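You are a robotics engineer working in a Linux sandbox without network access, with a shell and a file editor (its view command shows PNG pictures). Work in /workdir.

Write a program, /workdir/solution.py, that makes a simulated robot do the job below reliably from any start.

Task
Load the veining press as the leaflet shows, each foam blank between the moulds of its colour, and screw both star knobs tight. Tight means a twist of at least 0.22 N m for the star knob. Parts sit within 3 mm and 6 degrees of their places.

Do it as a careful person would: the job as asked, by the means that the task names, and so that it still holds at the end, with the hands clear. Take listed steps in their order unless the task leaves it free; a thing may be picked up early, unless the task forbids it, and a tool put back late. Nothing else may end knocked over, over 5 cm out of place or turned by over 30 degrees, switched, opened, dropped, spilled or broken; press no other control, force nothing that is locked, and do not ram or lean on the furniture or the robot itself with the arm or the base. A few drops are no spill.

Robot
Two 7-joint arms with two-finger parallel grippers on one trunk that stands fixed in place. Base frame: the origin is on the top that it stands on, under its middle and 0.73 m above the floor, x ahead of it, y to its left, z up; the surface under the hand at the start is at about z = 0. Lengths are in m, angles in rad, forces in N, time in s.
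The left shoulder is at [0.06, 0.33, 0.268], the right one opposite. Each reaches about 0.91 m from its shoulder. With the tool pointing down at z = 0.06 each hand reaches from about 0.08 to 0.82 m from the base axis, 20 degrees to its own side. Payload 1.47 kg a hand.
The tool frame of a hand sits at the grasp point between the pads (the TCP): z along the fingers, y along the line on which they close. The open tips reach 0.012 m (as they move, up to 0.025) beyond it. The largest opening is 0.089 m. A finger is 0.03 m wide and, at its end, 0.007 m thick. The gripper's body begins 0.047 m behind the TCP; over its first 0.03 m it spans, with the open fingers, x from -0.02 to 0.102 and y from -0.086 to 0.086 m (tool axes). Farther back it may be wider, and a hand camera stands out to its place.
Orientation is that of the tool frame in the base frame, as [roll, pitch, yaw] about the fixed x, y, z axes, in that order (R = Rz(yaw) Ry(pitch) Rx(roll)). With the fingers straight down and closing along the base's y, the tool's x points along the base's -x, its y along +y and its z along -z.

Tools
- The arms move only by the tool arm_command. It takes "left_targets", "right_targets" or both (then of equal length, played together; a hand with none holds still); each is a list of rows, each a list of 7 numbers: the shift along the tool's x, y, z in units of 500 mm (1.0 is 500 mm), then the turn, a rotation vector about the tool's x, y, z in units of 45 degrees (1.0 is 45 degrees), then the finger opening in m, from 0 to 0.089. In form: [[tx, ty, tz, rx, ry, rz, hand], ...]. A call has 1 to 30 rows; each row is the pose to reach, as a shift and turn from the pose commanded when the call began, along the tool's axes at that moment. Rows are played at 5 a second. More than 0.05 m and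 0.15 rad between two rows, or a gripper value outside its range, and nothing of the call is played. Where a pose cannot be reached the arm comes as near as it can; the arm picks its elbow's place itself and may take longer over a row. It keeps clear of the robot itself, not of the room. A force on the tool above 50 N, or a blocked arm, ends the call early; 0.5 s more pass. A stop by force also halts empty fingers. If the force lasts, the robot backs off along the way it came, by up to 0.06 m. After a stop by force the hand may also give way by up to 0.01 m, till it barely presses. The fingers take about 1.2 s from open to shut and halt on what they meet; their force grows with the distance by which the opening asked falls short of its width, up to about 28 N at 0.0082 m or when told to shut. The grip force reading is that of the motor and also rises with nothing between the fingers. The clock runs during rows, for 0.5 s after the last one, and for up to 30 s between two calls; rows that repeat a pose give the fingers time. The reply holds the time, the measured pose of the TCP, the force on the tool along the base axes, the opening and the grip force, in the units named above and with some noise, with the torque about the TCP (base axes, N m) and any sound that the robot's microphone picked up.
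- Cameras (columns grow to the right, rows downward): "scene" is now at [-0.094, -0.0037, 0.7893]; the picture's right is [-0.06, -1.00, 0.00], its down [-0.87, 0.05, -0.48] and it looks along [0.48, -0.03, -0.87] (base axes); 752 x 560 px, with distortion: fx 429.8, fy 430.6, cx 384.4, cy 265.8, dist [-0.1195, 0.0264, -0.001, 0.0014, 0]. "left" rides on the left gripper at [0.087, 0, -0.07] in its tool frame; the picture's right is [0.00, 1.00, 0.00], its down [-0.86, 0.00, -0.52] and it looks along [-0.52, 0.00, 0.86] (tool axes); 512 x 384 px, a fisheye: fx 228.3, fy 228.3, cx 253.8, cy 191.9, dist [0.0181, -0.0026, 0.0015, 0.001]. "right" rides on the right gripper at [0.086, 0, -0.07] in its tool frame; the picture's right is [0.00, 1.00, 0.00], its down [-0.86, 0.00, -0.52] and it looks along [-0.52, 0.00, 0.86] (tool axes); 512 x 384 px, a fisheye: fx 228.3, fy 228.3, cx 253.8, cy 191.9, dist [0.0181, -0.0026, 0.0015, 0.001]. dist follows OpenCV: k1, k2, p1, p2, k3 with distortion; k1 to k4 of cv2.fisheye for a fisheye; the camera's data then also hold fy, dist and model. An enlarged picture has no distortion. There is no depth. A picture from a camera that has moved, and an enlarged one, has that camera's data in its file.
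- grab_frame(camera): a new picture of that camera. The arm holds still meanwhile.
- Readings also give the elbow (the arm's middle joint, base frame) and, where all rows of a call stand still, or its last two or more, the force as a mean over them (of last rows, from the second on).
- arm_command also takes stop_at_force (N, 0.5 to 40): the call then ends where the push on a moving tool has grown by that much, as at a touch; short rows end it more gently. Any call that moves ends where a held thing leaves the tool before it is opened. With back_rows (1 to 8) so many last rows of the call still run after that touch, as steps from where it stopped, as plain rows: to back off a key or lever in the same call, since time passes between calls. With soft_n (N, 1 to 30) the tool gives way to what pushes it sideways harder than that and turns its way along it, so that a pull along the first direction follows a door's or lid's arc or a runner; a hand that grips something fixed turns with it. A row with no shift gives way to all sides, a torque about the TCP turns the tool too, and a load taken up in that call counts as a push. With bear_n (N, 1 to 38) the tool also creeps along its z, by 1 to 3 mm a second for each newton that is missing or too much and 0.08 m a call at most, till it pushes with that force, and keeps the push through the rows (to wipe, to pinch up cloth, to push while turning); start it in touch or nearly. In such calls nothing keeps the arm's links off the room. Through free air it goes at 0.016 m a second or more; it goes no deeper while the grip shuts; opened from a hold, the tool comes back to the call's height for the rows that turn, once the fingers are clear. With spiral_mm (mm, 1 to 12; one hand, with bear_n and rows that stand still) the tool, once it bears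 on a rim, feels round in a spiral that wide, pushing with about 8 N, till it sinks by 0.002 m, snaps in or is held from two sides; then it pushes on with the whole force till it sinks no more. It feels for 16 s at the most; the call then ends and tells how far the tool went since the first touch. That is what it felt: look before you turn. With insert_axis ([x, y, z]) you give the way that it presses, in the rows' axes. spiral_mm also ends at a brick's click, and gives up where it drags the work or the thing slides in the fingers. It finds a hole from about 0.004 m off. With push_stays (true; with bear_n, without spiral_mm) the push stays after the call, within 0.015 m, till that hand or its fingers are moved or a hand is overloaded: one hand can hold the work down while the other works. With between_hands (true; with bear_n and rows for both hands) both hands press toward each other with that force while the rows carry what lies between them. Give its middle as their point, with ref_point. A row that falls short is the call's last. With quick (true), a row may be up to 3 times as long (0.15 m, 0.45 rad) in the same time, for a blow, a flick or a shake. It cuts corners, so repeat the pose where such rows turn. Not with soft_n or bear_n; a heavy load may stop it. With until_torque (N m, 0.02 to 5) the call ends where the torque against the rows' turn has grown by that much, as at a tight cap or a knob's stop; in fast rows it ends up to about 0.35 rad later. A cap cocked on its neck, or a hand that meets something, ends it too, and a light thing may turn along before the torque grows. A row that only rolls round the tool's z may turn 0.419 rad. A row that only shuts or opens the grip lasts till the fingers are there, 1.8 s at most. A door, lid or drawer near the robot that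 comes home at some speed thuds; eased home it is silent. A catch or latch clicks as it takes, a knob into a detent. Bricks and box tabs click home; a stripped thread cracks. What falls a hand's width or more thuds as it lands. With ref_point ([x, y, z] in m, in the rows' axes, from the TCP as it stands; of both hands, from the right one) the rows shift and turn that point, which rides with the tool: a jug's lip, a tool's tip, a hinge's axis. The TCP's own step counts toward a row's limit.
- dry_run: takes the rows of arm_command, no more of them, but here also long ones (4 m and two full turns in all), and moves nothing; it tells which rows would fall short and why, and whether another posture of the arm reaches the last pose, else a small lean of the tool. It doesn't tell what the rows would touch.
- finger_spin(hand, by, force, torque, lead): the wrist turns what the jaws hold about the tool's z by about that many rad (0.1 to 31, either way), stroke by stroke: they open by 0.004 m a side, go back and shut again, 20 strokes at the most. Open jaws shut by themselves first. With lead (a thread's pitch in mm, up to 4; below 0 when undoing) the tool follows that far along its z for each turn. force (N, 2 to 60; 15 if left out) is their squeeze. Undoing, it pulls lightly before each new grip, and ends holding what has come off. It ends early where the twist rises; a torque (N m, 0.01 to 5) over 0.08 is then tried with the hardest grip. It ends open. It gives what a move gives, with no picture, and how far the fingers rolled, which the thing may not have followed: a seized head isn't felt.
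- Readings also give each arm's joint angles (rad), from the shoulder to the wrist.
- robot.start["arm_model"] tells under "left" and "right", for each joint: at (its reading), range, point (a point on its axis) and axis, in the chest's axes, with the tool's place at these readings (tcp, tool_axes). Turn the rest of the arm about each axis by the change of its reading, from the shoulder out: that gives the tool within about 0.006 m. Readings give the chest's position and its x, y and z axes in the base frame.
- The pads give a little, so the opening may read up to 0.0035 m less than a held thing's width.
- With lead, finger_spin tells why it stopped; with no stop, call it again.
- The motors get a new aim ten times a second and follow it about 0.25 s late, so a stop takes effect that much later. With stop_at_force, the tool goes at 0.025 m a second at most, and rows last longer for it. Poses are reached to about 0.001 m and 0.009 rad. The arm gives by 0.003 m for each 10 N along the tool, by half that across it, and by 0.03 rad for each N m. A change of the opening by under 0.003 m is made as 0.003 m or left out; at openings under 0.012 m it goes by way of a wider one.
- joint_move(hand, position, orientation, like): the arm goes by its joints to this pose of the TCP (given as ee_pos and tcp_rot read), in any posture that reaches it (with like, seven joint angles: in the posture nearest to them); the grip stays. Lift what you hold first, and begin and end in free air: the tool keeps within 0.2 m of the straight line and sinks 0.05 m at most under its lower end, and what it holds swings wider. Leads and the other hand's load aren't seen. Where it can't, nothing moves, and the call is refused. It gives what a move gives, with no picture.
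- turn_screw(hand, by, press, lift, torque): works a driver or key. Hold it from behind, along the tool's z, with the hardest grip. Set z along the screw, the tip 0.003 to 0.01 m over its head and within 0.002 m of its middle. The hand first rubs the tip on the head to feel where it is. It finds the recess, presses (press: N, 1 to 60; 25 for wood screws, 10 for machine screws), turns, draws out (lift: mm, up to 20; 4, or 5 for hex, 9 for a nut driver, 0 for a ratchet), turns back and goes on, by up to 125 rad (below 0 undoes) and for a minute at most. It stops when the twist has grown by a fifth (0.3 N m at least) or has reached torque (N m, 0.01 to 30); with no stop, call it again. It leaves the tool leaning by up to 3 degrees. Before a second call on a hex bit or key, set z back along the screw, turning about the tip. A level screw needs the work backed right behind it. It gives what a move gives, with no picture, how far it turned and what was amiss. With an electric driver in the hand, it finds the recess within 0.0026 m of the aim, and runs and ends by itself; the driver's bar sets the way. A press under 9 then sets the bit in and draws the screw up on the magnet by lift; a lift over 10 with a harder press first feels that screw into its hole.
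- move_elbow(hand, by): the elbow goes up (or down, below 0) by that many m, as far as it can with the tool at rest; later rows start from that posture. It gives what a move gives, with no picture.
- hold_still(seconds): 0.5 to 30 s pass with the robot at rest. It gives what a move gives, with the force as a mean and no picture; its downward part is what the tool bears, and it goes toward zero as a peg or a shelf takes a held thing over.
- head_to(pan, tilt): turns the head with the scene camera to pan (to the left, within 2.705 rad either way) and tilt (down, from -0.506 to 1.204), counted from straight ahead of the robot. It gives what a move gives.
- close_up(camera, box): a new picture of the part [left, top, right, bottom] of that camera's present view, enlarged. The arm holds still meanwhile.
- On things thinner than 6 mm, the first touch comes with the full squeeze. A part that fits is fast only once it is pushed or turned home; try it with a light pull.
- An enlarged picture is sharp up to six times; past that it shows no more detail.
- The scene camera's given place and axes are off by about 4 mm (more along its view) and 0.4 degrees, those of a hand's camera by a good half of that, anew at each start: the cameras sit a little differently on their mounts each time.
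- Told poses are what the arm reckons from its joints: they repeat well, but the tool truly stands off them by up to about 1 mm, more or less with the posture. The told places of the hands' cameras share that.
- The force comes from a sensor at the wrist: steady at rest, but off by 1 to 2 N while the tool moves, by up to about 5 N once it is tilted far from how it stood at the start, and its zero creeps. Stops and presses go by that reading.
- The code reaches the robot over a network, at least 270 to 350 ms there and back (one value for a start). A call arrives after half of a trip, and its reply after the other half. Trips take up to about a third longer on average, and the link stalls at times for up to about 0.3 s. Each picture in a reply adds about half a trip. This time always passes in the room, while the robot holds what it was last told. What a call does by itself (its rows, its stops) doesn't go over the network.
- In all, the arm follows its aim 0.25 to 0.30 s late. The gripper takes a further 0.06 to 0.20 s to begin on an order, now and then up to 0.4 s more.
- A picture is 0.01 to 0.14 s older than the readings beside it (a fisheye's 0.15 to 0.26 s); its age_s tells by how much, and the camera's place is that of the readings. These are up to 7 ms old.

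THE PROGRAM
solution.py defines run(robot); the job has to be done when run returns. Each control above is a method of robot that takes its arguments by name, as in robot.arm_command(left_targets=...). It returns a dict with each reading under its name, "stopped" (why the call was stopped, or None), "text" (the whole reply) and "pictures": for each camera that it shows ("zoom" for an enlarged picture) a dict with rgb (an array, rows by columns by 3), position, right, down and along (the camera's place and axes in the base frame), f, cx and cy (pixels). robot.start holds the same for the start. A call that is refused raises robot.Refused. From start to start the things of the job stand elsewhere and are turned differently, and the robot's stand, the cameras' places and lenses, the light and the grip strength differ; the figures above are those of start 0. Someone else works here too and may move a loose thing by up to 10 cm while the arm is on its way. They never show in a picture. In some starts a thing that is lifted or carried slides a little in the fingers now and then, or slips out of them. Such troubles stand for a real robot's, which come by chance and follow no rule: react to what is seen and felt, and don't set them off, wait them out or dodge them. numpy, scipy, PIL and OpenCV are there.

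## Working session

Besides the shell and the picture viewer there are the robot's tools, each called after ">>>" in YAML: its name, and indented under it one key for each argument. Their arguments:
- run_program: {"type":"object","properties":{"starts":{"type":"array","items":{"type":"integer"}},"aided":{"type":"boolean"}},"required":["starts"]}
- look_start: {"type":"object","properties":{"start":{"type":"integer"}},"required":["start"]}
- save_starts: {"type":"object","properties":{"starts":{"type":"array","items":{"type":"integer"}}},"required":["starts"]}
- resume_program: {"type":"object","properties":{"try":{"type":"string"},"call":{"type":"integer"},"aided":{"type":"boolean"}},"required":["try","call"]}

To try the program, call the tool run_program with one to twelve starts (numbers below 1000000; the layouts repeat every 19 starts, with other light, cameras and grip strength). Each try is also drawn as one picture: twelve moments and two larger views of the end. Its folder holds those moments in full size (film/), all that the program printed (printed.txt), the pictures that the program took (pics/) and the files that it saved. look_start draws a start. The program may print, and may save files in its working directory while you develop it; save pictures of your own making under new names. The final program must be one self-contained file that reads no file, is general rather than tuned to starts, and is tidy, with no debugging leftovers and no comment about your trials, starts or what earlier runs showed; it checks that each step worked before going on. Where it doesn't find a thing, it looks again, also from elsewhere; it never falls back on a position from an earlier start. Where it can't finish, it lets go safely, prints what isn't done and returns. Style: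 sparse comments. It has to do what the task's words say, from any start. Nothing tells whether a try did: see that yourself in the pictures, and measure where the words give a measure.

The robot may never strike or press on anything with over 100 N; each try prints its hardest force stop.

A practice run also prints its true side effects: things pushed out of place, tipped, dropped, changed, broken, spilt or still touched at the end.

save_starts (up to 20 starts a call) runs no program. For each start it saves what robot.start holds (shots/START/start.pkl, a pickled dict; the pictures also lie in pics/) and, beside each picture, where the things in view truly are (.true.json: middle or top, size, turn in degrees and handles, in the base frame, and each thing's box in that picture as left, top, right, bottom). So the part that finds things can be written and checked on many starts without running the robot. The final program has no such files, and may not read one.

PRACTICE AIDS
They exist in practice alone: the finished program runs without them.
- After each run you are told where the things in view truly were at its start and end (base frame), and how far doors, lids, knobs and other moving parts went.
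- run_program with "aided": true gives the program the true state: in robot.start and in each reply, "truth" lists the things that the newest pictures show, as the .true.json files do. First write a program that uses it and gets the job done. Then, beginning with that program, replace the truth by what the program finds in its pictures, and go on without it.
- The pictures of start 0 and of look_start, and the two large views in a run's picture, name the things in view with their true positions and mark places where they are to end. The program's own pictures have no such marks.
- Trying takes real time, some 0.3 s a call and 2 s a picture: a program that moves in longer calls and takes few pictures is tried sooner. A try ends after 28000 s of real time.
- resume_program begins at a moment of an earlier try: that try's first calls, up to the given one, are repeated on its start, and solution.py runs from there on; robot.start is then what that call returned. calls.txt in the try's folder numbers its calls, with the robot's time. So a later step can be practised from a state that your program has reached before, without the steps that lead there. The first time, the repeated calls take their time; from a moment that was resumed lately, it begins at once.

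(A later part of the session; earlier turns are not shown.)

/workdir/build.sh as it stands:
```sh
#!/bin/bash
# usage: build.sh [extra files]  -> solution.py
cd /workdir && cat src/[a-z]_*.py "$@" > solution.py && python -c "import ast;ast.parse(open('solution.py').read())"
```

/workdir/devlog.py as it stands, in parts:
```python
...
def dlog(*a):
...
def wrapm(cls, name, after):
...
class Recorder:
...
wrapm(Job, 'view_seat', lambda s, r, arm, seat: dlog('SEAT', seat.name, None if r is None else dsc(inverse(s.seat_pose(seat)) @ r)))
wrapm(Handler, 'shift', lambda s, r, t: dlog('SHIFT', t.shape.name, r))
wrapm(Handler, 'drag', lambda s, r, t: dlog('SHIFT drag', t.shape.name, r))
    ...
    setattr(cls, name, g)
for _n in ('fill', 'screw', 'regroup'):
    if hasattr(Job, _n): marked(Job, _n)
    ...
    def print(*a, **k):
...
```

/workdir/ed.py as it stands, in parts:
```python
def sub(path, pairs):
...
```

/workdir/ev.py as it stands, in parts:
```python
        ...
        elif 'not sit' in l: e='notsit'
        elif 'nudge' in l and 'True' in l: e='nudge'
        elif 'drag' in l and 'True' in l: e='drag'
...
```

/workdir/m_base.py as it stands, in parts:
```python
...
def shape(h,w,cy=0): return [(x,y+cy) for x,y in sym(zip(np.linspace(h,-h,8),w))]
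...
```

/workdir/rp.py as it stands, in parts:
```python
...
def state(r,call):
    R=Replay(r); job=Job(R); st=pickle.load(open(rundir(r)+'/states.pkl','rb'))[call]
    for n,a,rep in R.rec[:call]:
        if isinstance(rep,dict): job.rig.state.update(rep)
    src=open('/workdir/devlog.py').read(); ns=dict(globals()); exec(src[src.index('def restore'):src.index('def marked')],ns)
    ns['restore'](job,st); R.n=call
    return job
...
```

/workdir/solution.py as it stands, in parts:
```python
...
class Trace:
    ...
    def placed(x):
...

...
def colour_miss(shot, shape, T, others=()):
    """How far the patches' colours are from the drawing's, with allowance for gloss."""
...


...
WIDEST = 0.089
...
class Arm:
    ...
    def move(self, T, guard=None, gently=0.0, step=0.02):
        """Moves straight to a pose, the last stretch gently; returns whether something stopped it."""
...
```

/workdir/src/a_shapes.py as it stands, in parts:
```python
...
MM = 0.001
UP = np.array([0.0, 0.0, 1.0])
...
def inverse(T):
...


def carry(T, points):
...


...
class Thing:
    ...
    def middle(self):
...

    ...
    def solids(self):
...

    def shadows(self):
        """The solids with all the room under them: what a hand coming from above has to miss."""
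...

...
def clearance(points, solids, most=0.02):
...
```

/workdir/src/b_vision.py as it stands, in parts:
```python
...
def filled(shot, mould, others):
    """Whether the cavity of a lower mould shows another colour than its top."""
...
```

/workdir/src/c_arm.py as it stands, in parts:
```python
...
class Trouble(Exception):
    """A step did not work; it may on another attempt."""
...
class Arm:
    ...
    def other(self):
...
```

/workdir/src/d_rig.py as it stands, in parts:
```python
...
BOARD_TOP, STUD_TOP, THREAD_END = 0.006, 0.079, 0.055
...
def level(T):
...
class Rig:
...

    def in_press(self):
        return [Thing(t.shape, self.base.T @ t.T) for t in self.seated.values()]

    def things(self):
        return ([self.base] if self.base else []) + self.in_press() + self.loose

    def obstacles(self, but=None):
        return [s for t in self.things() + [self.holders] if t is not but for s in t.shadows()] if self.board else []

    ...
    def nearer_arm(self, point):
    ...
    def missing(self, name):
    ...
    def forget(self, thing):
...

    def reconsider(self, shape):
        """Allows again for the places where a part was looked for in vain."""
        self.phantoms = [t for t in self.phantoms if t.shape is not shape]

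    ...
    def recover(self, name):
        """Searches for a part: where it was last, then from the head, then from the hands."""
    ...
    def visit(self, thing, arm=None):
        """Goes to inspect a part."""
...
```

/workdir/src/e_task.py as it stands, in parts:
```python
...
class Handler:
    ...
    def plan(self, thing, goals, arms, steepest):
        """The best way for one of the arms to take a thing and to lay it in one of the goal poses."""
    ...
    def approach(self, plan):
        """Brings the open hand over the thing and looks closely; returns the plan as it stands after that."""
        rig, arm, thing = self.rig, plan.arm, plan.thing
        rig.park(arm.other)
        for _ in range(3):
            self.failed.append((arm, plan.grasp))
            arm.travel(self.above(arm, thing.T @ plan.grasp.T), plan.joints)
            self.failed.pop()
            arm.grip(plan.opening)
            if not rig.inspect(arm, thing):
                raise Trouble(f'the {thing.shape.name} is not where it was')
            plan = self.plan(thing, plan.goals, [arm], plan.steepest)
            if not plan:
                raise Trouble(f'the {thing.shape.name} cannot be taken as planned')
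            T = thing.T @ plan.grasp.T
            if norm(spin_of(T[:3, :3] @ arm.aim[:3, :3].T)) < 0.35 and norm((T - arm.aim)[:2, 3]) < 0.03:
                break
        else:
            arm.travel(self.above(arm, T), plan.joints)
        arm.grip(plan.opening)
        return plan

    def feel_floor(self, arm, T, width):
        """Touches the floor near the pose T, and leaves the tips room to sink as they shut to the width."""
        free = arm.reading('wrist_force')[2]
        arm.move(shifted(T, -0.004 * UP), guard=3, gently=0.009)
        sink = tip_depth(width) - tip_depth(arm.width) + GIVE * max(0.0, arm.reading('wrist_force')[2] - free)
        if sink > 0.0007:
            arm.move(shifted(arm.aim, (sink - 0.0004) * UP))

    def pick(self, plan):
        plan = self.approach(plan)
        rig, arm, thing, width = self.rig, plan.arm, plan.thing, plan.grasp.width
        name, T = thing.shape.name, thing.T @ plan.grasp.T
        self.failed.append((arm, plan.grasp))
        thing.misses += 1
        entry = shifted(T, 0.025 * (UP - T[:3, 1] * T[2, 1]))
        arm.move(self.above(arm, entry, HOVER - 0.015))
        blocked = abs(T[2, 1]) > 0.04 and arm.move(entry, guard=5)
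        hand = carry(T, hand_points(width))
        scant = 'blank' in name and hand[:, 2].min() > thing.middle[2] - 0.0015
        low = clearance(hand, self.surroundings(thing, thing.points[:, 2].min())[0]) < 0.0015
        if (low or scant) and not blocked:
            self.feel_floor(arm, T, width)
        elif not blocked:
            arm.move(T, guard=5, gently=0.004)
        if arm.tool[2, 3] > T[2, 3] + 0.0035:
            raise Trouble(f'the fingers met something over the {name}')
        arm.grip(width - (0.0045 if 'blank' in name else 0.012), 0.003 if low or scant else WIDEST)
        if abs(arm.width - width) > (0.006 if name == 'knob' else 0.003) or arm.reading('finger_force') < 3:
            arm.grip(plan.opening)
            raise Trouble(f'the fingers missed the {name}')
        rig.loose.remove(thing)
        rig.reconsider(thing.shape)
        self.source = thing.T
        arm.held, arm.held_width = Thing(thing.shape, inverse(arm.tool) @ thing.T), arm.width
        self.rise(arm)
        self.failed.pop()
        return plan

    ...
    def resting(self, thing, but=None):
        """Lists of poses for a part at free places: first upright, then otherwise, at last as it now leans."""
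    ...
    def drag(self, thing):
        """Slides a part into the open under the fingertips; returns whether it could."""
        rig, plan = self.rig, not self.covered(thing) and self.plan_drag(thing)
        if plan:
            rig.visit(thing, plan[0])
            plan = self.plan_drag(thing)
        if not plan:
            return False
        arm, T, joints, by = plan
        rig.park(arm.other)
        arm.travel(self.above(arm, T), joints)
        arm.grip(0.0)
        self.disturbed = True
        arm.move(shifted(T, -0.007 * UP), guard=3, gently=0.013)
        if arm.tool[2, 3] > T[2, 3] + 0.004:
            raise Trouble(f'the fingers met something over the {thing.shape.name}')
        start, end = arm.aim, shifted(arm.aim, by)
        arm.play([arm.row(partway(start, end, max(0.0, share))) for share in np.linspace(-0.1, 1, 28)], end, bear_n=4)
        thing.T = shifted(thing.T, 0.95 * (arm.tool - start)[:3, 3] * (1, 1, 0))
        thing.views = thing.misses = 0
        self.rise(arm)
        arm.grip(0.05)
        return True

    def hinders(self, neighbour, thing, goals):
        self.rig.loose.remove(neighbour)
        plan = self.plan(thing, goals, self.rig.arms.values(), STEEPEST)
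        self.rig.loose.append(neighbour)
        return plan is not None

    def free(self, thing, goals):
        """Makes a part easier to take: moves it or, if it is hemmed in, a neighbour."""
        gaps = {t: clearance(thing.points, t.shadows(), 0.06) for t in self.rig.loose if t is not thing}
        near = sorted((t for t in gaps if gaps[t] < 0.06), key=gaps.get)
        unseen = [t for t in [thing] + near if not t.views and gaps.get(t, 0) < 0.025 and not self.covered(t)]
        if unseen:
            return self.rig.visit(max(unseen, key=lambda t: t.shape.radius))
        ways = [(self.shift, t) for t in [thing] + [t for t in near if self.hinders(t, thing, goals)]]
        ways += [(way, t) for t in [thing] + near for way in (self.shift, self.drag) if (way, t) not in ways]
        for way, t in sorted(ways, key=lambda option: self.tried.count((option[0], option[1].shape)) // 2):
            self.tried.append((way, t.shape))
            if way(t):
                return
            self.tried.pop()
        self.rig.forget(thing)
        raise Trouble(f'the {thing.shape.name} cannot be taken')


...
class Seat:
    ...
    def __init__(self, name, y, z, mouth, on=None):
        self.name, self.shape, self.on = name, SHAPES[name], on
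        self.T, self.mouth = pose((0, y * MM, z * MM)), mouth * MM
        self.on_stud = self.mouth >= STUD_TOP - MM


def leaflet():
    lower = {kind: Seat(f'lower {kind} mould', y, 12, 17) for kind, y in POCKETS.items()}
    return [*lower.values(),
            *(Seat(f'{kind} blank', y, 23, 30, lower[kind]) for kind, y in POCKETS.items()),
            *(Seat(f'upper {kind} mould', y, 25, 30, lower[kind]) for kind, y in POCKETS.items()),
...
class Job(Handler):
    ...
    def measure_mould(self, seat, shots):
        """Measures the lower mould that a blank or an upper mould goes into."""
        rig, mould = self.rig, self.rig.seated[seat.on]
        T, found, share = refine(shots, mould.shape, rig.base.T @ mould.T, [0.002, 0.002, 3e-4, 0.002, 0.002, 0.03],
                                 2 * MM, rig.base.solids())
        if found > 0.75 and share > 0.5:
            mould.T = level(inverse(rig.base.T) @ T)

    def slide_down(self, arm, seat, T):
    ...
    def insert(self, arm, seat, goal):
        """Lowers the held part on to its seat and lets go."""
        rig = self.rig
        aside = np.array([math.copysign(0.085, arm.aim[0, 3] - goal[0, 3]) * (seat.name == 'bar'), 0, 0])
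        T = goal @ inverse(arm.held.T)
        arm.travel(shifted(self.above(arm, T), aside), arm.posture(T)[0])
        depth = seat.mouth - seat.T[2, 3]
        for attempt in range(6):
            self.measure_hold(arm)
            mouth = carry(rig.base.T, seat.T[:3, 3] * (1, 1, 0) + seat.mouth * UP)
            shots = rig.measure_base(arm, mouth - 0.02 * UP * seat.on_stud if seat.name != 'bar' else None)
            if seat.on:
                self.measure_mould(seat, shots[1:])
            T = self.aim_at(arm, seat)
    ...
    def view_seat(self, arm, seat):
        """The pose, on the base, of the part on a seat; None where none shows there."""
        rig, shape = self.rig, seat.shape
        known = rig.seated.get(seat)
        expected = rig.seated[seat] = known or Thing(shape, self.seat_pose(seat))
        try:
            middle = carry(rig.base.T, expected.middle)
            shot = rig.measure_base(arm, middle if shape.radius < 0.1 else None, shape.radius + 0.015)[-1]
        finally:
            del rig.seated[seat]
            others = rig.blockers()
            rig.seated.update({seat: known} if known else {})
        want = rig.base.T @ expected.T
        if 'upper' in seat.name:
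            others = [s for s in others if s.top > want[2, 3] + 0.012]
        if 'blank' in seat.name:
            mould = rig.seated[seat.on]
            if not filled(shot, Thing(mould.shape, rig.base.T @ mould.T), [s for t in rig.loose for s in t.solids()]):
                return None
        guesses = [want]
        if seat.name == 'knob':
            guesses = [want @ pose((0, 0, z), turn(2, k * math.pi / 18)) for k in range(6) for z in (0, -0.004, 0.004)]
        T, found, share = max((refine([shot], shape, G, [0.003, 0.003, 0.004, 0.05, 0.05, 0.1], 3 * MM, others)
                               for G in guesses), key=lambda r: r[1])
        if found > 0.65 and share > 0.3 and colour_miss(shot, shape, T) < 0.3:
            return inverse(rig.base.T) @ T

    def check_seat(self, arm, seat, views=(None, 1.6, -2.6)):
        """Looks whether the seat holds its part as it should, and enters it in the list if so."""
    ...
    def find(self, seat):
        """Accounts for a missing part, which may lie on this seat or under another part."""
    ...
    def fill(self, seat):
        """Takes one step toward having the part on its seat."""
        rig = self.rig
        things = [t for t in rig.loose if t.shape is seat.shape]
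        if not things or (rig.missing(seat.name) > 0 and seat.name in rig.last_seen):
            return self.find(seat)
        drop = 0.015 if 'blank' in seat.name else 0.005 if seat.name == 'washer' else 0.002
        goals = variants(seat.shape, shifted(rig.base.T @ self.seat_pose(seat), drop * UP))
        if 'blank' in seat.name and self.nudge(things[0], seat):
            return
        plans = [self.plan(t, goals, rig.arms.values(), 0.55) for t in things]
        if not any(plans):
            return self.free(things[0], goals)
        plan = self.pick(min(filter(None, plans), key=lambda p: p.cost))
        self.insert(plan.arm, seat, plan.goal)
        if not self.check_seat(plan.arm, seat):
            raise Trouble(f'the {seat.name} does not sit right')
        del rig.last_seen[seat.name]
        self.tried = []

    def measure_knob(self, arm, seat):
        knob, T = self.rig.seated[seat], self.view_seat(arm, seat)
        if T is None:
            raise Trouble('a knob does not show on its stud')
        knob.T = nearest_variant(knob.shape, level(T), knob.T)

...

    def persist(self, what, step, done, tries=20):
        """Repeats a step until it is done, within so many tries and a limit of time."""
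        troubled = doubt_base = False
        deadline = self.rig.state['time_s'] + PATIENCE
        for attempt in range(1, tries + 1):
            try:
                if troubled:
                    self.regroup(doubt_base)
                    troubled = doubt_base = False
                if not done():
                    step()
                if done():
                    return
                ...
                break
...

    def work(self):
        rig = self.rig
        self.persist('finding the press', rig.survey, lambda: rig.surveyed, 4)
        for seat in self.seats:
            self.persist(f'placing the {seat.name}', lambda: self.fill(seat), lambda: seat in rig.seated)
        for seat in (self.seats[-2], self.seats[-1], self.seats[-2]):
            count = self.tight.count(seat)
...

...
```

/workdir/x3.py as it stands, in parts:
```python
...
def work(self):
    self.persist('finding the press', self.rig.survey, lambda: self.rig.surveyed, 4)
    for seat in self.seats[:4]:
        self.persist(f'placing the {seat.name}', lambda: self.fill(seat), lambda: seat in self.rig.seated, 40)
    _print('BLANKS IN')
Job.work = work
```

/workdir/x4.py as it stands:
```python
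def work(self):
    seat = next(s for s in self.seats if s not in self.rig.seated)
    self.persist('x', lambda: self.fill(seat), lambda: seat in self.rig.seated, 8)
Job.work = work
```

```bash
cd /workdir && cp -r src src_v4 && cat > t.py <<'EOF'
from ed import *
sub('src/d_rig.py', [
("""    def obstacles(self, but=None):""",
"""    def strays(self):
        \"\"\"The loose parts that lie on the base.\"\"\"
        plate = self.base.solids()[:1]
        return [t for t in self.loose if clearance(t.points * (1, 1, 0) + 0.012 * UP, plate) < -0.002]

    def obstacles(self, but=None):"""),
("""    def reconsider(self, shape):""",
"""    def unseat(self, seat):
        \"\"\"Counts a seated part as missing, with what lies in it.\"\"\"
        for s in [s for s in self.seated if seat in (s, s.on)]:
            self.last_seen[s.name] = carry(self.base.T, self.seated.pop(s).middle)

    def reconsider(self, shape):"""),
])
sub('src/e_task.py', [
("""        self.failed.append((arm, plan.grasp))
        thing.misses += 1
""", """        self.failed.append((arm, plan.grasp))
        thing.misses += 1
        self.disturbed |= thing in rig.strays()
"""),
("""    def hinders(self, neighbour, thing, goals):""",
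"""    def loosen(self, seat):
        \"\"\"Counts a seated mould as loose again, so that it can be moved out of the way.\"\"\"
        self.rig.loose.append(Thing(seat.shape, self.rig.base.T @ self.rig.seated[seat].T))
        self.rig.unseat(seat)
        return True

    def hinders(self, neighbour, thing, goals):"""),
("""        gaps = {t: clearance(thing.points, t.shadows(), 0.06) for t in self.rig.loose if t is not thing}
""", """        rig = self.rig
        gaps = {t: clearance(thing.points, t.shadows(), 0.06) for t in rig.loose if t is not thing}
"""),
("""            return self.rig.visit(max(unseen, key=lambda t: t.shape.radius))
""", """            return rig.visit(max(unseen, key=lambda t: t.shape.radius))
"""),
("""        for way, t in sorted(ways, key=lambda option: self.tried.count((option[0], option[1].shape)) // 2):
            self.tried.append((way, t.shape))
            if way(t):
                return
            self.tried.pop()
        self.rig.forget(thing)
""", """        moulds = [s for s, t in zip(rig.seated, rig.in_press())
                  if 'lower' in s.name and not s.hidden(rig.seated) and clearance(thing.points, t.shadows()) < 0.015]
        ways += [(self.loosen, s) for s in sorted(moulds, key=lambda s: any(other.on is s for other in rig.seated))]
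        for way, t in sorted(ways, key=lambda option: self.tried.count((option[0], option[1].shape)) // 2):
            self.tried.append((way, t.shape))
            if way(t):
                if t in near:
                    thing.views = thing.misses = 0
                return
            self.tried.pop()
        rig.forget(thing)
"""),
("""        self.on_stud = self.mouth >= STUD_TOP - MM

""", """        self.on_stud = self.mouth >= STUD_TOP - MM

    def hidden(self, filled):
        \"\"\"Whether a mould or a blank is out of sight when those seats are filled.\"\"\"
        return any(s.name == 'bar' or ('upper' in s.name and s is not self and s.on in (self, self.on)) for s in filled)

"""),
("""        if found > 0.75 and share > 0.5:
            mould.T = level(inverse(rig.base.T) @ T)
""", """        if share > 0.5 and found < 0.45:
            raise Trouble(f'the {seat.on.name} does not show in its pocket')
        if share > 0.5 and found > 0.75:
            mould.T = level(inverse(rig.base.T) @ T)
        return found, share
"""),
("""        things = [t for t in rig.loose if t.shape is seat.shape]
        if not things or (rig.missing(seat.name) > 0 and seat.name in rig.last_seen):
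            return self.find(seat)
""", """        strays = sorted(rig.strays(), key=lambda t: -t.middle[2])
        for stray in (t for t in strays if t.shape is not seat.shape):
            return self.free(stray, next(self.resting(stray, stray), []))
        things = strays or [t for t in rig.loose if t.shape is seat.shape]
        if not things or (rig.missing(seat.name) > 0 and seat.name in rig.last_seen):
            return self.find(seat)
"""),
("""    def measure_knob(self, arm, seat):""",
"""    def audit(self):
        \"\"\"Looks again at the moulds and blanks, which a hand or a falling part may have upset.\"\"\"
        rig = self.rig
        for seat in self.seats[4:6] + self.seats[:4]:
            if seat in rig.seated and not seat.hidden(rig.seated):
                if not self.check_seat(rig.nearer_arm(rig.base.middle), seat, (0, 1.6, -2.6)):
                    rig.unseat(seat)
                    rig.recover(seat.name)
        self.disturbed = False

    def advance(self, seats):
        \"\"\"Takes one step toward having all these seats filled.\"\"\"
        rig = self.rig
        seat = next((s for s in seats if s not in rig.seated), None)
        if seat is None or (self.disturbed and rig.missing(seat.name) <= 0 and not rig.strays()):
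            self.audit()
        else:
            self.fill(seat)

    def load(self, seats):
        self.persist(f'placing the {seats[-1].name}', lambda: self.advance(seats),
                     lambda: all(s in self.rig.seated for s in seats) and not self.disturbed)

    def measure_knob(self, arm, seat):"""),
("""        rig = self.rig
        for arm in rig.arms.values():
            arm.aim = arm.tool
""", """        rig, self.disturbed = self.rig, True
        for arm in rig.arms.values():
            arm.aim = arm.tool
"""),
("def persist(self, what, step, done, tries=20):", "def persist(self, what, step, done, tries=36):"),
("""        for seat in self.seats:
            self.persist(f'placing the {seat.name}', lambda: self.fill(seat), lambda: seat in rig.seated)
""", """        for count in range(len(self.seats)):
            self.load(self.seats[:count + 1])
"""),
])
sub('devlog.py', [
("wrapm(Handler, 'shift',", "wrapm(Job, 'measure_mould', lambda s, r, seat, shots: dlog('mould', seat.name, np.array(r)))\nwrapm(Job, 'audit', lambda s, r: dlog('SHIFT audit', len(s.rig.seated)))\nwrapm(Handler, 'loosen', lambda s, r, seat: dlog('SHIFT loosen', seat.name))\nwrapm(Handler, 'shift',"),
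("('fill', 'screw', 'regroup')", "('advance', 'screw', 'regroup')"),
])
sub('x3.py', [("""    for seat in self.seats[:4]:
        self.persist(f'placing the {seat.name}', lambda: self.fill(seat), lambda: seat in self.rig.seated, 40)
""", """    for n in range(4):
        seats = self.seats[:n + 1]
        self.persist(f'placing the {seats[-1].name}', lambda: self.advance(seats), lambda: all(s in self.rig.seated for s in seats) and not self.disturbed, 70)
""")])
open('x4.py','w').write("""def work(self):
    self.load(self.seats[:len(self.rig.seated) + 1])
Job.work = work
""")
sub('ev.py', [("        elif 'nudge' in l and 'True' in l: e='nudge'", "        elif 'audit' in l: e='audit'+l.split()[-1]\n        elif 'loosen' in l: e='LOOSEN'\n        elif 'its pocket' in l: e='POCKET'\n        elif 'nudge' in l and 'True' in l: e='nudge'")])
EOF
python t.py && grep -n "def colour_miss" -A22 src/b_vision.py; grep -n "def filled" -A22 src/b_vision.py; ./lg.sh 027_74 452 458; ./lg.sh 027_77 156 163
```

```text
186:def colour_miss(shot, shape, T, others=()):
187-    """How far the patches' colours are from the drawing's, with allowance for gloss."""
188-    return max((norm(seen - drawn * np.clip(seen @ drawn / (drawn @ drawn), 0.55, 1.2))
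189-                for seen, drawn in colours(shot, shape, T, others)), default=1.0)
190-
191-
192-def colour_cast(shot, shape, T):
193-    return next((seen - drawn for seen, drawn in colours(shot, shape, T)), 0)
194-
195-
196-def filled(shot, mould, others):
197-    """Whether the cavity of a lower mould shows another colour than its top."""
198-    seen = [pair[0] for pair in colours(shot, mould.shape, mould.T, others)]
199-    return len(seen) == 2 and norm(seen[1] - seen[0]) > 0.075
200-
201-
202-def veins(shot, points):
203-    """How strongly thin dark lines show between these points; below 0 for light ones."""
204-    light = shot.blurred(1)[0].mean(2)
205-    dips = cv2.GaussianBlur(light, (0, 0), 1.2 * MM / shot.pixel(points.mean(0))) - light
206-    mask = np.zeros(light.shape, np.uint8)
207-    cv2.fillConvexPoly(mask, cv2.convexHull(shot.project(points).round().astype(np.int32)), 1)
208-    if mask.sum() < 200:
196:def filled(shot, mould, others):
197-    """Whether the cavity of a lower mould shows another colour than its top."""
198-    seen = [pair[0] for pair in colours(shot, mould.shape, mould.T, others)]
199-    return len(seen) == 2 and norm(seen[1] - seen[0]) > 0.075
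200-
201-
202-def veins(shot, points):
203-    """How strongly thin dark lines show between these points; below 0 for light ones."""
204-    light = shot.blurred(1)[0].mean(2)
205-    dips = cv2.GaussianBlur(light, (0, 0), 1.2 * MM / shot.pixel(points.mean(0))) - light
206-    mask = np.zeros(light.shape, np.uint8)
207-    cv2.fillConvexPoly(mask, cv2.convexHull(shot.project(points).round().astype(np.int32)), 1)
208-    if mask.sum() < 200:
209-        return np.nan
210-    low, middle, high = np.percentile(dips[mask > 0], (1, 50, 99))
211-    return (high + low - 2 * middle) / np.median(light[mask > 0])
212-
213-
214-def misprinted(shot, shape, T, others):
215-    """Whether the lines of a print or a cavity show on a blank, or those of its print fail to on an upper mould."""
216-    if shape.core is None or not shot.sees_top(T):
217-        return False
218-    core = carry(T, shape.core)
 452 1646.0 . joint r [352.9 -66.4 150.1] F [1.2, 0.0, -0.4] Mz -0.02 w 0.0423 0.0 
 453 1646.0 veins -0.0016
 453 1646.0 veins -0.0012
 453 1646.0 veins -0.0013
 453 1646.0 veins -0.0014
 453 1646.0 scrutinize petal blank 0.84 [353.42 -52.36 28.09] r[-835.18 -186.76 -434.43]
 453 1646.0 cross petal blank 0.92 0.95 [353.43 -52.97 26.44] r[-688.88 -165.23 -421.96]
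 453 1646.0 inspect petal blank True [353.43 -52.97 26.44] r[-688.88 -165.23 -421.96]
 454 1653.8 . joint r [ 369.4 -471.7 299.9] F [1.2, 0.0, -0.4] Mz -0.02 w 0.0423 0.0 
 455 1658.0 . joint l [353.9 -52.1 134.7] F [0.5, -0.2, 0.8] Mz 0.0 w 0.05 0.1 
 456 1659.9 . arm_c l 1 [353.8 -52.1 134.6] F [0.4, -0.2, 0.7] Mz -0.01 w 0.0 20.6 
 457 1665.3 . arm_c l 28 {'saf': 3} [353.1 -52.3 60.2] F [0.8, -0.7, 1.2] Mz -0.01 w 0.0 0.1  14 (left hand): the force on the tool passed its limit a
 458 1671.8 . arm_c l 28 {'bear_n': 4} [242.8 -52.1 43.8] F [0.4, -0.2, 0.9] Mz -0.01 w 0.0 0.1 
 156 295.8 gather missing []
 157 295.8 inspect leaf blank True [338.86 77.91 20.59] r[-194.62 43.47 387.01]
 158 298.5 . arm_c l 1 [339.7 86.8 125.3] F [0.2, 0.6, 0.0] Mz 0.0 w 0.0531 0.1 
 159 301.6 . arm_c l 3 {'saf': 5} [339.6 87.1 72.8] F [0.3, 0.4, 0.3] Mz 0.01 w 0.0531 0.0 
 160 304.1 . arm_c l 6 {'saf': 5} [337.6 86. 47.9] F [0.1, 0.6, 0.1] Mz 0.01 w 0.0531 0.0 
 161 306.2 . arm_c l 1 [337.9 85.5 48.7] F [0.4, -0.4, 2.2] Mz -0.01 w 0.0397 0.1  1 (left hand): the force on the tool passed its limit at 50 N (the 
 162 307.7 . arm_c l 1 [337.6 85.9 48.2] F [0.2, 0.5, 0.1] Mz 0.0 w 0.0531 0.1 
 162 307.7 PRINT placing the leaf blank: the fingers missed the leaf blank
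 162 307.7 MARK regroup 
 163 310.0 . arm_c l 6 [338.2 86.2 140.2] F [0.1, 0.5, -0.2] Mz 0.0 w 0.0531 0.1 
 163 310.0 MARK fill leaf blank
```

```bash
cd /workdir && sed -n '/^class Arm/,$p' src/c_arm.py
```

```text
class Arm:
    def __init__(self, rig, name):
        self.rig, self.name, self.side = rig, name, 1 if name == 'right' else -1
        self.aim, self.opening = self.tool, min(self.width, WIDEST)
        self.correction = np.eye(4)
        self.held, self.held_width = None, 0.0
        self.parked = self.joints
        picture = rig.robot.start['pictures'][name]
        self.lens = picture
        self.mount = inverse(self.tool) @ Shot(picture).told

    def reading(self, key):
        return np.array(self.rig.state[f'{self.name}_{key}'], float)

    @property
    def tool(self):
        return pose(self.reading('ee_pos'), Rotation.from_euler('xyz', self.reading('tcp_rot')).as_matrix())

    @property
    def joints(self):
        return self.reading('joint angles')

    @property
    def width(self):
        return float(self.reading('gripper_width'))

    @property
    def other(self):
        return self.rig.arms['left' if self.name == 'right' else 'right']

    def room(self, q, others):
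        """The least distance of each posture from the walls, the mast, the other arm and the arm's own foot."""
        balls = links(self.side, q)[2]
        low, high = self.rig.walls
        gaps = [np.minimum(balls - low, high - balls)[..., :2].min(2) - BALL_RADII,
                balls[:, :10, 2] - BALL_RADII[:10] - 0.07, norm(balls[..., :2]) - 0.06 - BALL_RADII]
        for side in (1, -1):
            foot = balls[:, 7:] - SHOULDER * (1, side, 1)
            foot[..., 2] = np.maximum(foot[..., 2], 0)
            gaps.append(norm(foot) - 0.06 - BALL_RADII[7:])
        theirs = links(-self.side, others[None])[2][0]
        gaps.append((norm(balls[:, :, None] - theirs) - BALL_RADII).min(2) - BALL_RADII)
        gaps.append((norm(balls[:, 9:, None] - balls[:, None, :3]) - BALL_RADII[:3]).min(2) - BALL_RADII[9:] + 0.015)
        return np.concatenate(gaps, 1).min(1)

    def posture(self, T, near=None, centred=False):
        """The best joint angles for a tool pose, with the other arm parked, and their cost."""
        q = solutions(self.side, T)
        if len(q):
            cost = strain(q) if near is None else 0.2 * strain(q) + 3 * norm(q - near) ** 2
            cost = cost + 3 * centred * q[:, 6] ** 2
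            order = np.argsort(cost)[:160]
            q, room = q[order], self.room(q[order], self.other.parked)
            cost = np.where(room > 0.012, cost[order] + 40 * np.maximum(0.035 - room, 0), np.inf)
            if np.isfinite(cost.min()):
                return q[cost.argmin()], cost.min()
        return None, np.inf

    def path_room(self, start, end, solids):
        """The least room for the arm between two postures; -1 where the hand would stray or hit something."""
        share = np.linspace(0, 1, max(6, math.ceil(abs(end - start).max() / 0.04)))[:, None]
        q = start + share * (end - start)
        places, axes, _ = links(self.side, q)
        line = places[0] + share * (places[-1] - places[0])
        if norm(places[:, None] - line).min(1).max() > 0.17 or places[:, 2].min() < line[:, 2].min() - 0.04:
            return -1
        points = hand_points(self.opening)[::3]
        if self.held:
            points = np.concatenate([points, self.held.points[::3]])
        gaps = [min(clearance(p, solids), p[:, 2].min() - 0.02)
                for p in (carry(pose(*link), points) for link in zip(places, axes))]
        if min(gaps) < min(0.012, gaps[0] - 0.002, gaps[-1] - 0.002):
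            return -1
        room = self.room(q, self.other.joints)
        return room.min() + max(0.0, 0.015 - room[0])

    def route(self, T, near, fewest):
        """The poses and postures on a clear way to a pose, with no fewer stops than that."""
        start, goal = self.joints, self.posture(T, near)[0]
        if goal is None:
            raise Trouble('a pose is out of reach')
        here, solids, halfway = self.tool, self.rig.obstacles(), (start + goal) / 2
        middle = pose((here + T)[:3, 3] / 2 + (0.04, 0, 0.03), links(self.side, halfway[None])[1][0])
        home = downward((0.36, -self.side * 0.2, 0.26), self.side * math.pi / 2)
        steps = (0, 0, 0.1), (0.08, 0, 0.06)
        stops = [*((shifted(here, by), start) for by in steps), (middle, halfway), (home, None),
                 *((shifted(T, by), goal) for by in steps[::-1])]
        stops = [(V, self.posture(V, like)[0]) for V, like in stops]
        stops = [(here, start)] + [stop for stop in stops if stop[1] is not None] + [(T, goal)]
        room = functools.cache(lambda a, b: self.path_room(stops[a][1], stops[b][1], solids))
        last = len(stops) - 1
        for margin, n in itertools.product((0.011, 0.002), range(fewest, last)):
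            for vias in itertools.combinations(range(1, last), n):
                if all(room(a, b) > margin for a, b in zip((0, *vias), (*vias, last))):
                    return [stops[k] for k in (*vias, last)]
        raise Trouble('there is no clear way')

    def travel(self, T, near=None, detours=0):
        """Goes by the joints to a pose in free air."""
        for V, q in self.route(T, near, detours):
            try:
                reply = self.rig.call('joint_move', hand=self.name, position=V[:3, 3].tolist(), like=q.tolist(),
                                      orientation=Rotation.from_matrix(V[:3, :3]).as_euler('xyz').tolist())
            except Declined:
                if detours == 2:
                    raise
                return self.travel(T, near, detours + 1)
            self.aim = self.tool
            self.check_hold()
            if reply['stopped'] or norm(self.aim[:3, 3] - V[:3, 3]) > 0.006:
                raise Trouble(f'the {self.name} arm did not arrive')

    def row(self, T, opening=None):
        step = inverse(self.aim) @ T
        return [*(step[:3, 3] / 0.5).tolist(), *(spin_of(step[:3, :3]) / (math.pi / 4)).tolist(),
                float(self.opening if opening is None else opening)]

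    def play(self, rows, end, **options):
        """Plays rows that lead to the pose end; returns why they stopped, or None."""
        stop = self.rig.call('arm_command', **{self.name + '_targets': rows}, **options)['stopped']
        miss = inverse(end) @ self.tool
        reached = not stop and norm(miss[:3, 3]) < 2.2 * MM and norm(spin_of(miss[:3, :3])) < 0.02
        self.aim = end if reached else self.tool
        return stop

    def move(self, T, guard=None, gently=0.0, step=0.02):
        """Moves straight to a pose, the last stretch gently; returns whether something stopped it."""
        shift, twist = T[:3, 3] - self.aim[:3, 3], spin_of(T[:3, :3] @ self.aim[:3, :3].T)
        slow = min(gently / max(norm(shift), 1e-6), 1.0)
        n = max(math.ceil(max(norm(shift) / step, norm(twist) / 0.12) * (1 - slow)), int(slow < 1))
        shares = [(1 - slow) * k / n for k in range(1, n + 1)]
        n = min(math.ceil(slow * norm(shift) / (1.3 * MM)), 30 - n)
        shares += [1 - slow + slow * k / n for k in range(1, n + 1)]
        rows = [self.row(partway(self.aim, T, share)) for share in shares or [1]]
        stop = self.play(rows, T, **({'stop_at_force': guard} if guard else {}))
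        self.check_hold()
        if not stop and norm(self.tool[:3, 3] - T[:3, 3]) > 0.005:
            raise Trouble(f'the {self.name} arm fell short')
        return bool(stop)

    def roll(self, angle, step, push=0.0, before=(), after=(), **options):
        """Pushes along the tool's z and rolls round it, between two lists of openings; returns whether it stopped."""
        n = math.ceil(abs(angle) / step)
        self.opening = before[-1] if before else self.opening
        rows = [[0, 0, 0, 0, 0, 0, opening] for opening in before]
        rows += [[0, 0, push / 0.5, 0, 0, angle * k / n / (math.pi / 4), self.opening] for k in range(n + 1)]
        rows += [rows[-1][:6] + [opening] for opening in after]
        self.opening = rows[-1][6]
        return bool(self.play(rows, self.aim @ pose((0, 0, push), turn(2, angle)), **options))

    def bear(self, **options):
        """Lets the tool creep along its z for a moment."""
        self.play([self.row(self.aim)] * 7, self.aim, **options)
        self.aim = self.tool
        self.check_hold()

    def grip(self, opening, step=WIDEST):
        opening = float(np.clip(opening, 0, WIDEST))
        if abs(opening - self.opening) > 0.001:
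            openings = np.linspace(self.opening, opening, max(1, int(abs(opening - self.opening) / step)) + 1)
            self.opening = opening
            self.play([self.row(self.aim, each) for each in openings[1:]], self.aim)

    def check_hold(self):
        if self.held and (self.width < self.held_width - 0.004 or self.reading('finger_force') < 2):
            name, self.held = self.held.shape.name, None
            self.rig.last_seen[name] = self.tool[:3, 3] * (1, 1, 0)
            raise Trouble(f'the {name} slipped out')

    def look(self, point, radius):
        """An enlarged picture of the ball of that radius round a point."""
        tool = self.tool
        x, y, z = local = carry(inverse(tool @ self.correction @ self.mount), point)
        off_axis = max(math.hypot(x, y), 1e-9)
        uv = self.lens['f'] * math.atan2(off_axis, z) / off_axis * local[:2] + (self.lens['cx'], self.lens['cy'])
        half = max(self.lens['f'] * math.atan(radius / norm(local)), 30)
        picture = self.rig.close_up(self.name, self.lens, uv, np.array([half, half]))
        blockers = [s.at(tool) for s in hand_solids(self.width)]
        return Shot(picture, tool @ self.correction @ inverse(tool), self.rig.casts[self.name], blockers)
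```

```bash
cd /workdir && ls runs/027_start74 && grep -h -i "hardest" runs/0[12]*/printed.txt | sed 's/[^0-9. ]//g' | awk '{print $1}' | sort -n | uniq -c | tail -8; grep -n " 457 \| 161 " runs/027_start74/calls.txt runs/027_start77/calls.txt | cut -c1-300; grep " 457 " runs/027_start74/dev.txt | grep arm_c | cut -c150-400; grep " 161 " runs/027_start77/dev.txt | grep arm_c | cut -c150-400
```

```text
calls.txt
dev.txt
film
film.png
pics
printed.txt
rec.pkl
solution.py
states.pkl
.1 stopped in row 14 (left hand): the force on the tool passed its limit at 50 N (the readings are from after the
1 (left hand): the force on the tool passed its limit at 50 N (the readings are from after the 
```

```bash
cd /workdir && grep -h "passed its limit" runs/0[12]*/dev.txt | grep -o "limit at [0-9.]* N" | sort | uniq -c; grep -l "passed its limit at 50" runs/0[12]*/dev.txt | tr '\n' ' '; grep " 161 " runs/027_start77/dev.txt | grep arm_c | cut -c120-600; python - <<'EOF'
import pickle
s,R=pickle.load(open('runs/027_start77/rec.pkl','rb'))
print(R[160][2]['text'][:700])
EOF
cat runs/027_start77/printed.txt | tail -5 | cut -c1-200
```

```text
      6 limit at 50 N
runs/016_start25/dev.txt runs/016_start29/dev.txt runs/019_start38/dev.txt runs/019_start49/dev.txt runs/027_start74/dev.txt runs/027_start77/dev.txt 1 w 0.0397 0.1 stopped in row 1 (left hand): the force on the tool passed its limit at 50 N (the readings are from after the 
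time_s: 306.2
left_ee_pos: [0.3379, 0.0855, 0.0487]
left_tcp_rot: [3.06, 0.252, -1.219]
left_wrist_force: [0.4, -0.4, 2.2]
left_mean force: [0.09, 0.63, 0.9]
left_moment: [-0.11, -0.02, -0.01]
left_gripper_width: 0.0397
left_finger_force: 0.1
left_joint angles: [0.733, 0.18, 0.009, 2.367, -0.058, 0.857, -0.424]
left_elbow: [0.137, 0.26, 0.547]
right_ee_pos: [0.3702, -0.4221, 0.3]
right_tcp_rot: [-3.141, 0.004, -0.3]
right_wrist_force: [0.4, 0.2, -0.2]
right_mean force: [0.27, 0.13, -0.21]
right_moment: [-0.03, 0.07, -0.01]
right_gripper_width: 0.0541
right_finger_force: 0.0
right_joint angles: [-0.295, -0.531, 0.005, 2.323, 0.003, 1.351, 0.007]
right_elbow: [-0.038, -0.3, 0.5468]
left joints
BLANKS IN
calls 492 time 1044.8 cpu 191
```

```bash
cd /workdir && cat > t.py <<'EOF'
from ed import *
sub('src/e_task.py', [
("""        if found > 0.65 and share > 0.3 and colour_miss(shot, shape, T) < 0.3:
""", """        coloured = (known and 'lower' in seat.name) or colour_miss(shot, shape, T) < 0.3
        if found > 0.65 and share > 0.3 and coloured:
"""),
("""        moulds = [s for s, t in zip(rig.seated, rig.in_press())
                  if 'lower' in s.name and not s.hidden(rig.seated) and clearance(thing.points, t.shadows()) < 0.015]
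        ways += [(self.loosen, s) for s in sorted(moulds, key=lambda s: any(other.on is s for other in rig.seated))]
""", """        empty = [s for s in rig.seated if 'lower' in s.name and all(other.on is not s for other in rig.seated)]
        ways += [(self.loosen, s) for s in empty if clearance(thing.points, rig.placed(s).shadows()) < 0.015]
"""),
("""        \"\"\"Counts a seated mould as loose again, so that it can be moved out of the way.\"\"\"
        self.rig.loose.append(Thing(seat.shape, self.rig.base.T @ self.rig.seated[seat].T))
""", """        \"\"\"Counts a seated mould as loose again, so that it can be moved out of the way.\"\"\"
        self.rig.loose.append(self.rig.placed(seat))
"""),
("guard=3, gently=0.009)", "guard=3, gently=0.026)"),
("            arm.move(T, guard=5, gently=0.004)\n        if arm.tool", "            arm.move(T, guard=5, gently=0.02)\n        if arm.tool"),
("0.003 if low or scant else WIDEST)", "0.003 if low or 'blank' in name else WIDEST)"),
("guard=3, gently=0.013)", "guard=3, gently=0.03)"),
("""            mould = rig.seated[seat.on]
            if not filled(shot, Thing(mould.shape, rig.base.T @ mould.T), [s for t in rig.loose for s in t.solids()]):
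""", """            if not filled(shot, rig.placed(seat.on), [s for t in rig.loose for s in t.solids()]):
"""),
])
sub('src/d_rig.py', [
("""    def in_press(self):
        return [Thing(t.shape, self.base.T @ t.T) for t in self.seated.values()]

    def things(self):
        return ([self.base] if self.base else []) + self.in_press() + self.loose
""", """    def placed(self, seat):
        return Thing(seat.shape, self.base.T @ self.seated[seat].T)

    def things(self):
        return ([self.base] if self.base else []) + [self.placed(seat) for seat in self.seated] + self.loose
"""),
("""        for s in [s for s in self.seated if seat in (s, s.on)]:
            self.last_seen[s.name] = carry(self.base.T, self.seated.pop(s).middle)
""", """        for s in [s for s in self.seated if seat in (s, s.on)]:
            self.last_seen[s.name] = self.placed(s).middle
            del self.seated[s]
"""),
])
EOF
python t.py && grep -n "in_press" src/*.py *.py | grep -v solution.py | cut -c1-120; cat fuzz.py | cut -c1-200
```

```text
t.py:7:("""        moulds = [s for s, t in zip(rig.seated, rig.in_press())
t.py:28:("""    def in_press(self):
t.py:32:        return ([self.base] if self.base else []) + self.in_press() + self.loose
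t6.py:24:        others=[s for t in rig.in_press()+rig.loose for s in t.solids()]
"""kinematic dry run of the whole job with perfect sight. usage: fuzz.py LEVEL seed..."""
from t4 import *
import multiprocessing, traceback
LIM=np.array([[-3.05,-2.02,-3.05,-.05,-3.05,-1.65,-3.05],[3.05,2.05,3.05,3.15,3.05,3.1,3.05]])
def fk(side,q): p,R,_=links(side,q[None]); return pose(p[0],R[0])
def err(A,B): return np.concatenate([B[:3,3]-A[:3,3],.2*spin_of(B[:3,:3]@A[:3,:3].T)])
def ik(side,q,T,n=4):
    for it in range(n):
        A=fk(side,q); e=err(A,T)
        if norm(e)<1e-5: break
        J=np.stack([err(A,fk(side,q+1e-5*d))/1e-5 for d in np.eye(7)],1)
        q=np.clip(q+J.T@np.linalg.solve(J@J.T+1e-5*np.eye(6),e),*LIM)
    return q
class Sim:
    Refused=Ref
    def __init__(s,i):
        s.start=pickle.load(open(f'shots/{i}/start.pkl','rb')); s.q={h:np.array(s.start[h+'_joint angles']) for h in('left','right')}; s.width=0; s.held={'left':0,'right':0}; s.notes=[]; s.minroom=1; 
    def reply(s,h):
        T=fk(1 if h=='right' else -1,s.q[h]); s.n+=1
        return {h+'_ee_pos':T[:3,3],h+'_tcp_rot':Rotation.from_matrix(T[:3,:3]).as_euler('xyz'),h+'_joint angles':s.q[h],'stopped':None}
    def joint_move(s,hand,position,like,orientation):
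        side=1 if hand=='right' else -1; q=s.q[hand]+np.linspace(0,1,30)[:,None]*(np.array(like)-s.q[hand]); p=links(side,q)[0]
        line=p[0]+np.linspace(0,1,60)[:,None]*(p[-1]-p[0])
        if norm(p[:,None]-line).min(1).max()>.2 or p[:,2].min()<min(p[0,2],p[-1,2])-.05: raise Ref('no way')
        s.q[hand]=ik(side,np.array(like),pose(position,Rotation.from_euler('xyz',orientation).as_matrix()),8); return s.reply(hand)
    def arm_command(s,**k):
        h='left' if 'left_targets' in k else 'right'; side=1 if h=='right' else -1; T0=s.job.rig.arms[h].aim; q=s.q[h]; rows=k[h+'_targets']
        assert len(rows)<=30
        for r in rows:
            T=T0@pose(np.array(r[:3])*.5,spin(np.array(r[3:6])*math.pi/4))
            q=ik(side,q,T)
            a=s.job.rig.arms[h]; s.minroom=min(s.minroom,a.room(q[None],s.q[a.other.name])[0])
        s.q[h]=q; o=rows[-1][6]; w=s.width
        return {**s.reply(h),h+'_gripper_width':max(o,w),h+'_finger_force':20.*(o<w)}
def scatter(rig,rng,level):
    notes=[]
    for t in rng.permutation(rig.loose)[:3*(level>0)]:
        sh=t.shape
        for _ in range(200):
            R=sh.rests[rng.integers(len(sh.rests))] if level>1 else np.eye(3)
            R=turn(2,rng.uniform(-3.2,3.2) if sh.radius<.1 else yaw_of(t.T)+rng.uniform(-.4,.4))@R
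            a=rng.uniform(0,7); p=t.middle*(1,1,0)+np.array([math.cos(a),math.sin(a),0])*rng.uniform(.02,.1)
            T=lying(sh,p+(rig.ground(p)+standing(sh,R))*UP,R); P=carry(T,sh.points)
            if len({rig.ground(c) for c in carry(T,sh.corners)[::3]})==1 and clearance(P,rig.obstacles(t))>.003 and all(clearance(o.corners,Thing(sh,T).shadows())>0 for o in rig.obstacles(t)) and min(
                t.T=righted(sh,T); notes.append(f"{sh.name}{(t.middle[:2]*1000).round()}u{T[2,2]:.0f}"); break
    return notes
def setup(level,seed):
    sim=Sim(seed%19); job=sim.job=Job(sim); rig=job.rig
    for a in rig.arms.values(): rig.park(a)
    truth(rig,seed%19); rig.surveyed=True
    for a in rig.arms.values(): rig.park(a)
    notes=scatter(rig,np.random.default_rng(seed),level)
    rig.inspect=lambda arm,t:True; rig.measure_base=lambda *a,**k:[None,None]; job.measure_mould=lambda *a:None; job.measure_hold=lambda arm:1
    job.view_seat=lambda arm,seat:rig.seated[seat].T if seat in rig.seated else job.seat_pose(seat)
    job.feel_floor=lambda arm,T,w:arm.move(shifted(T,.0008*UP))
    gone=[]; forget=rig.forget; rig.forget=lambda t:(gone.append(t),forget(t))
    job.find=lambda seat:(rig.loose.extend(gone),gone.clear(),rig.last_seen.clear())
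    approach=job.approach; out=[]
    def ap(plan):
        sim.width=0; plan=approach(plan); sim.width=plan.grasp.width; L=lean(plan.thing.T@plan.grasp.T)
        out.append(''.join(w[0] for w in plan.thing.shape.name.split())+plan.arm.name[0].upper()+(f'{math.degrees(L):.0f}' if L>.1 else '')); return plan
    job.approach=ap
    drag=job.drag
    def dr(t):
        sim.width=0; r=drag(t); out.extend(['drag-'+t.shape.name[:7]]*r); return r
    job.drag=dr
    def screw(seat):
        sim.width=0; job.reach_knob(rig.arms['left'],seat); rig.arms['left'].roll(STROKE,.4); job.rise(rig.arms['left']); job.tight.append(seat)
    job.screw=screw
    return sim,job,notes,out
def one(a):
    import tv
    level,seed=a; t0=time.process_time(); msgs=[]; import builtins
    tv.print=lambda *a:msgs.append(' '.join(map(str,a)))
    try:
        sim,job,notes,out=setup(level,seed)
        try: job.work(); ok=1
        except Trouble as t: ok=0
    except Exception: return seed,0,traceback.format_exc()[-600:],1
    finally: tv.print=builtins.print
    m=' | '.join(f'{k.replace("placing the ","")} x{len(list(g))}' for k,g in itertools.groupby(msgs))
    return seed,ok,f"{' '.join(out)} room {sim.minroom*1000:.0f} {time.process_time()-t0:.0f}s"+(f" {notes} {m}" if m else ''),bool(m) or sim.minroom<0.002
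if __name__=='__main__':
    level=int(sys.argv[1]); a,b=map(int,sys.argv[2].split('-'))
    with multiprocessing.Pool() as pool: res=pool.map(one,[(level,s) for s in range(a,b+1)],1)
    for seed,ok,text,odd in [r for r in res if r[3] or not r[1] or len(sys.argv)>3][:19 if len(sys.argv)>3 and "Traceback" not in res[0][2] else 1 if "Traceback" in res[0][2] else 10]:
        if odd or not ok or len(sys.argv)>3: print(seed,'OK' if ok else 'FAIL',text[:420])
    print(sum(r[1] for r in res),'of',len(res))
```

```bash
cd /workdir && sed -i 's/rig.in_press()+rig.loose/rig.things()[1:]/' t6.py && ./build.sh && export OMP_NUM_THREADS=1 OPENBLAS_NUM_THREADS=1; timeout 550 python fuzz.py 2 0-9 2>&1 | cut -c1-300; ./build.sh devlog.py x3.py
```

```text
2 OK llmR lpmL lbL12 pbL ulmL60 upmL60 sR15 sL15 bR wR wL kR kR15 room 12 16s ['upper leaf mould[217. 197.]u0', 'bar[ 417. -280.]u1', 'upper petal mould[360. 239.]u0'] upper petal mould: there is no clear way x1
6 OK llmL lpmL lbR pbL ulmL upmL sR sR bR wR wR kR kR45 kL60 room 13 8s ['washer[ 471. -124.]u-1', 'bar[144. -49.]u-1', 'knob[ 338. -241.]u-1'] bar: there is no clear way x1
10 of 10
```

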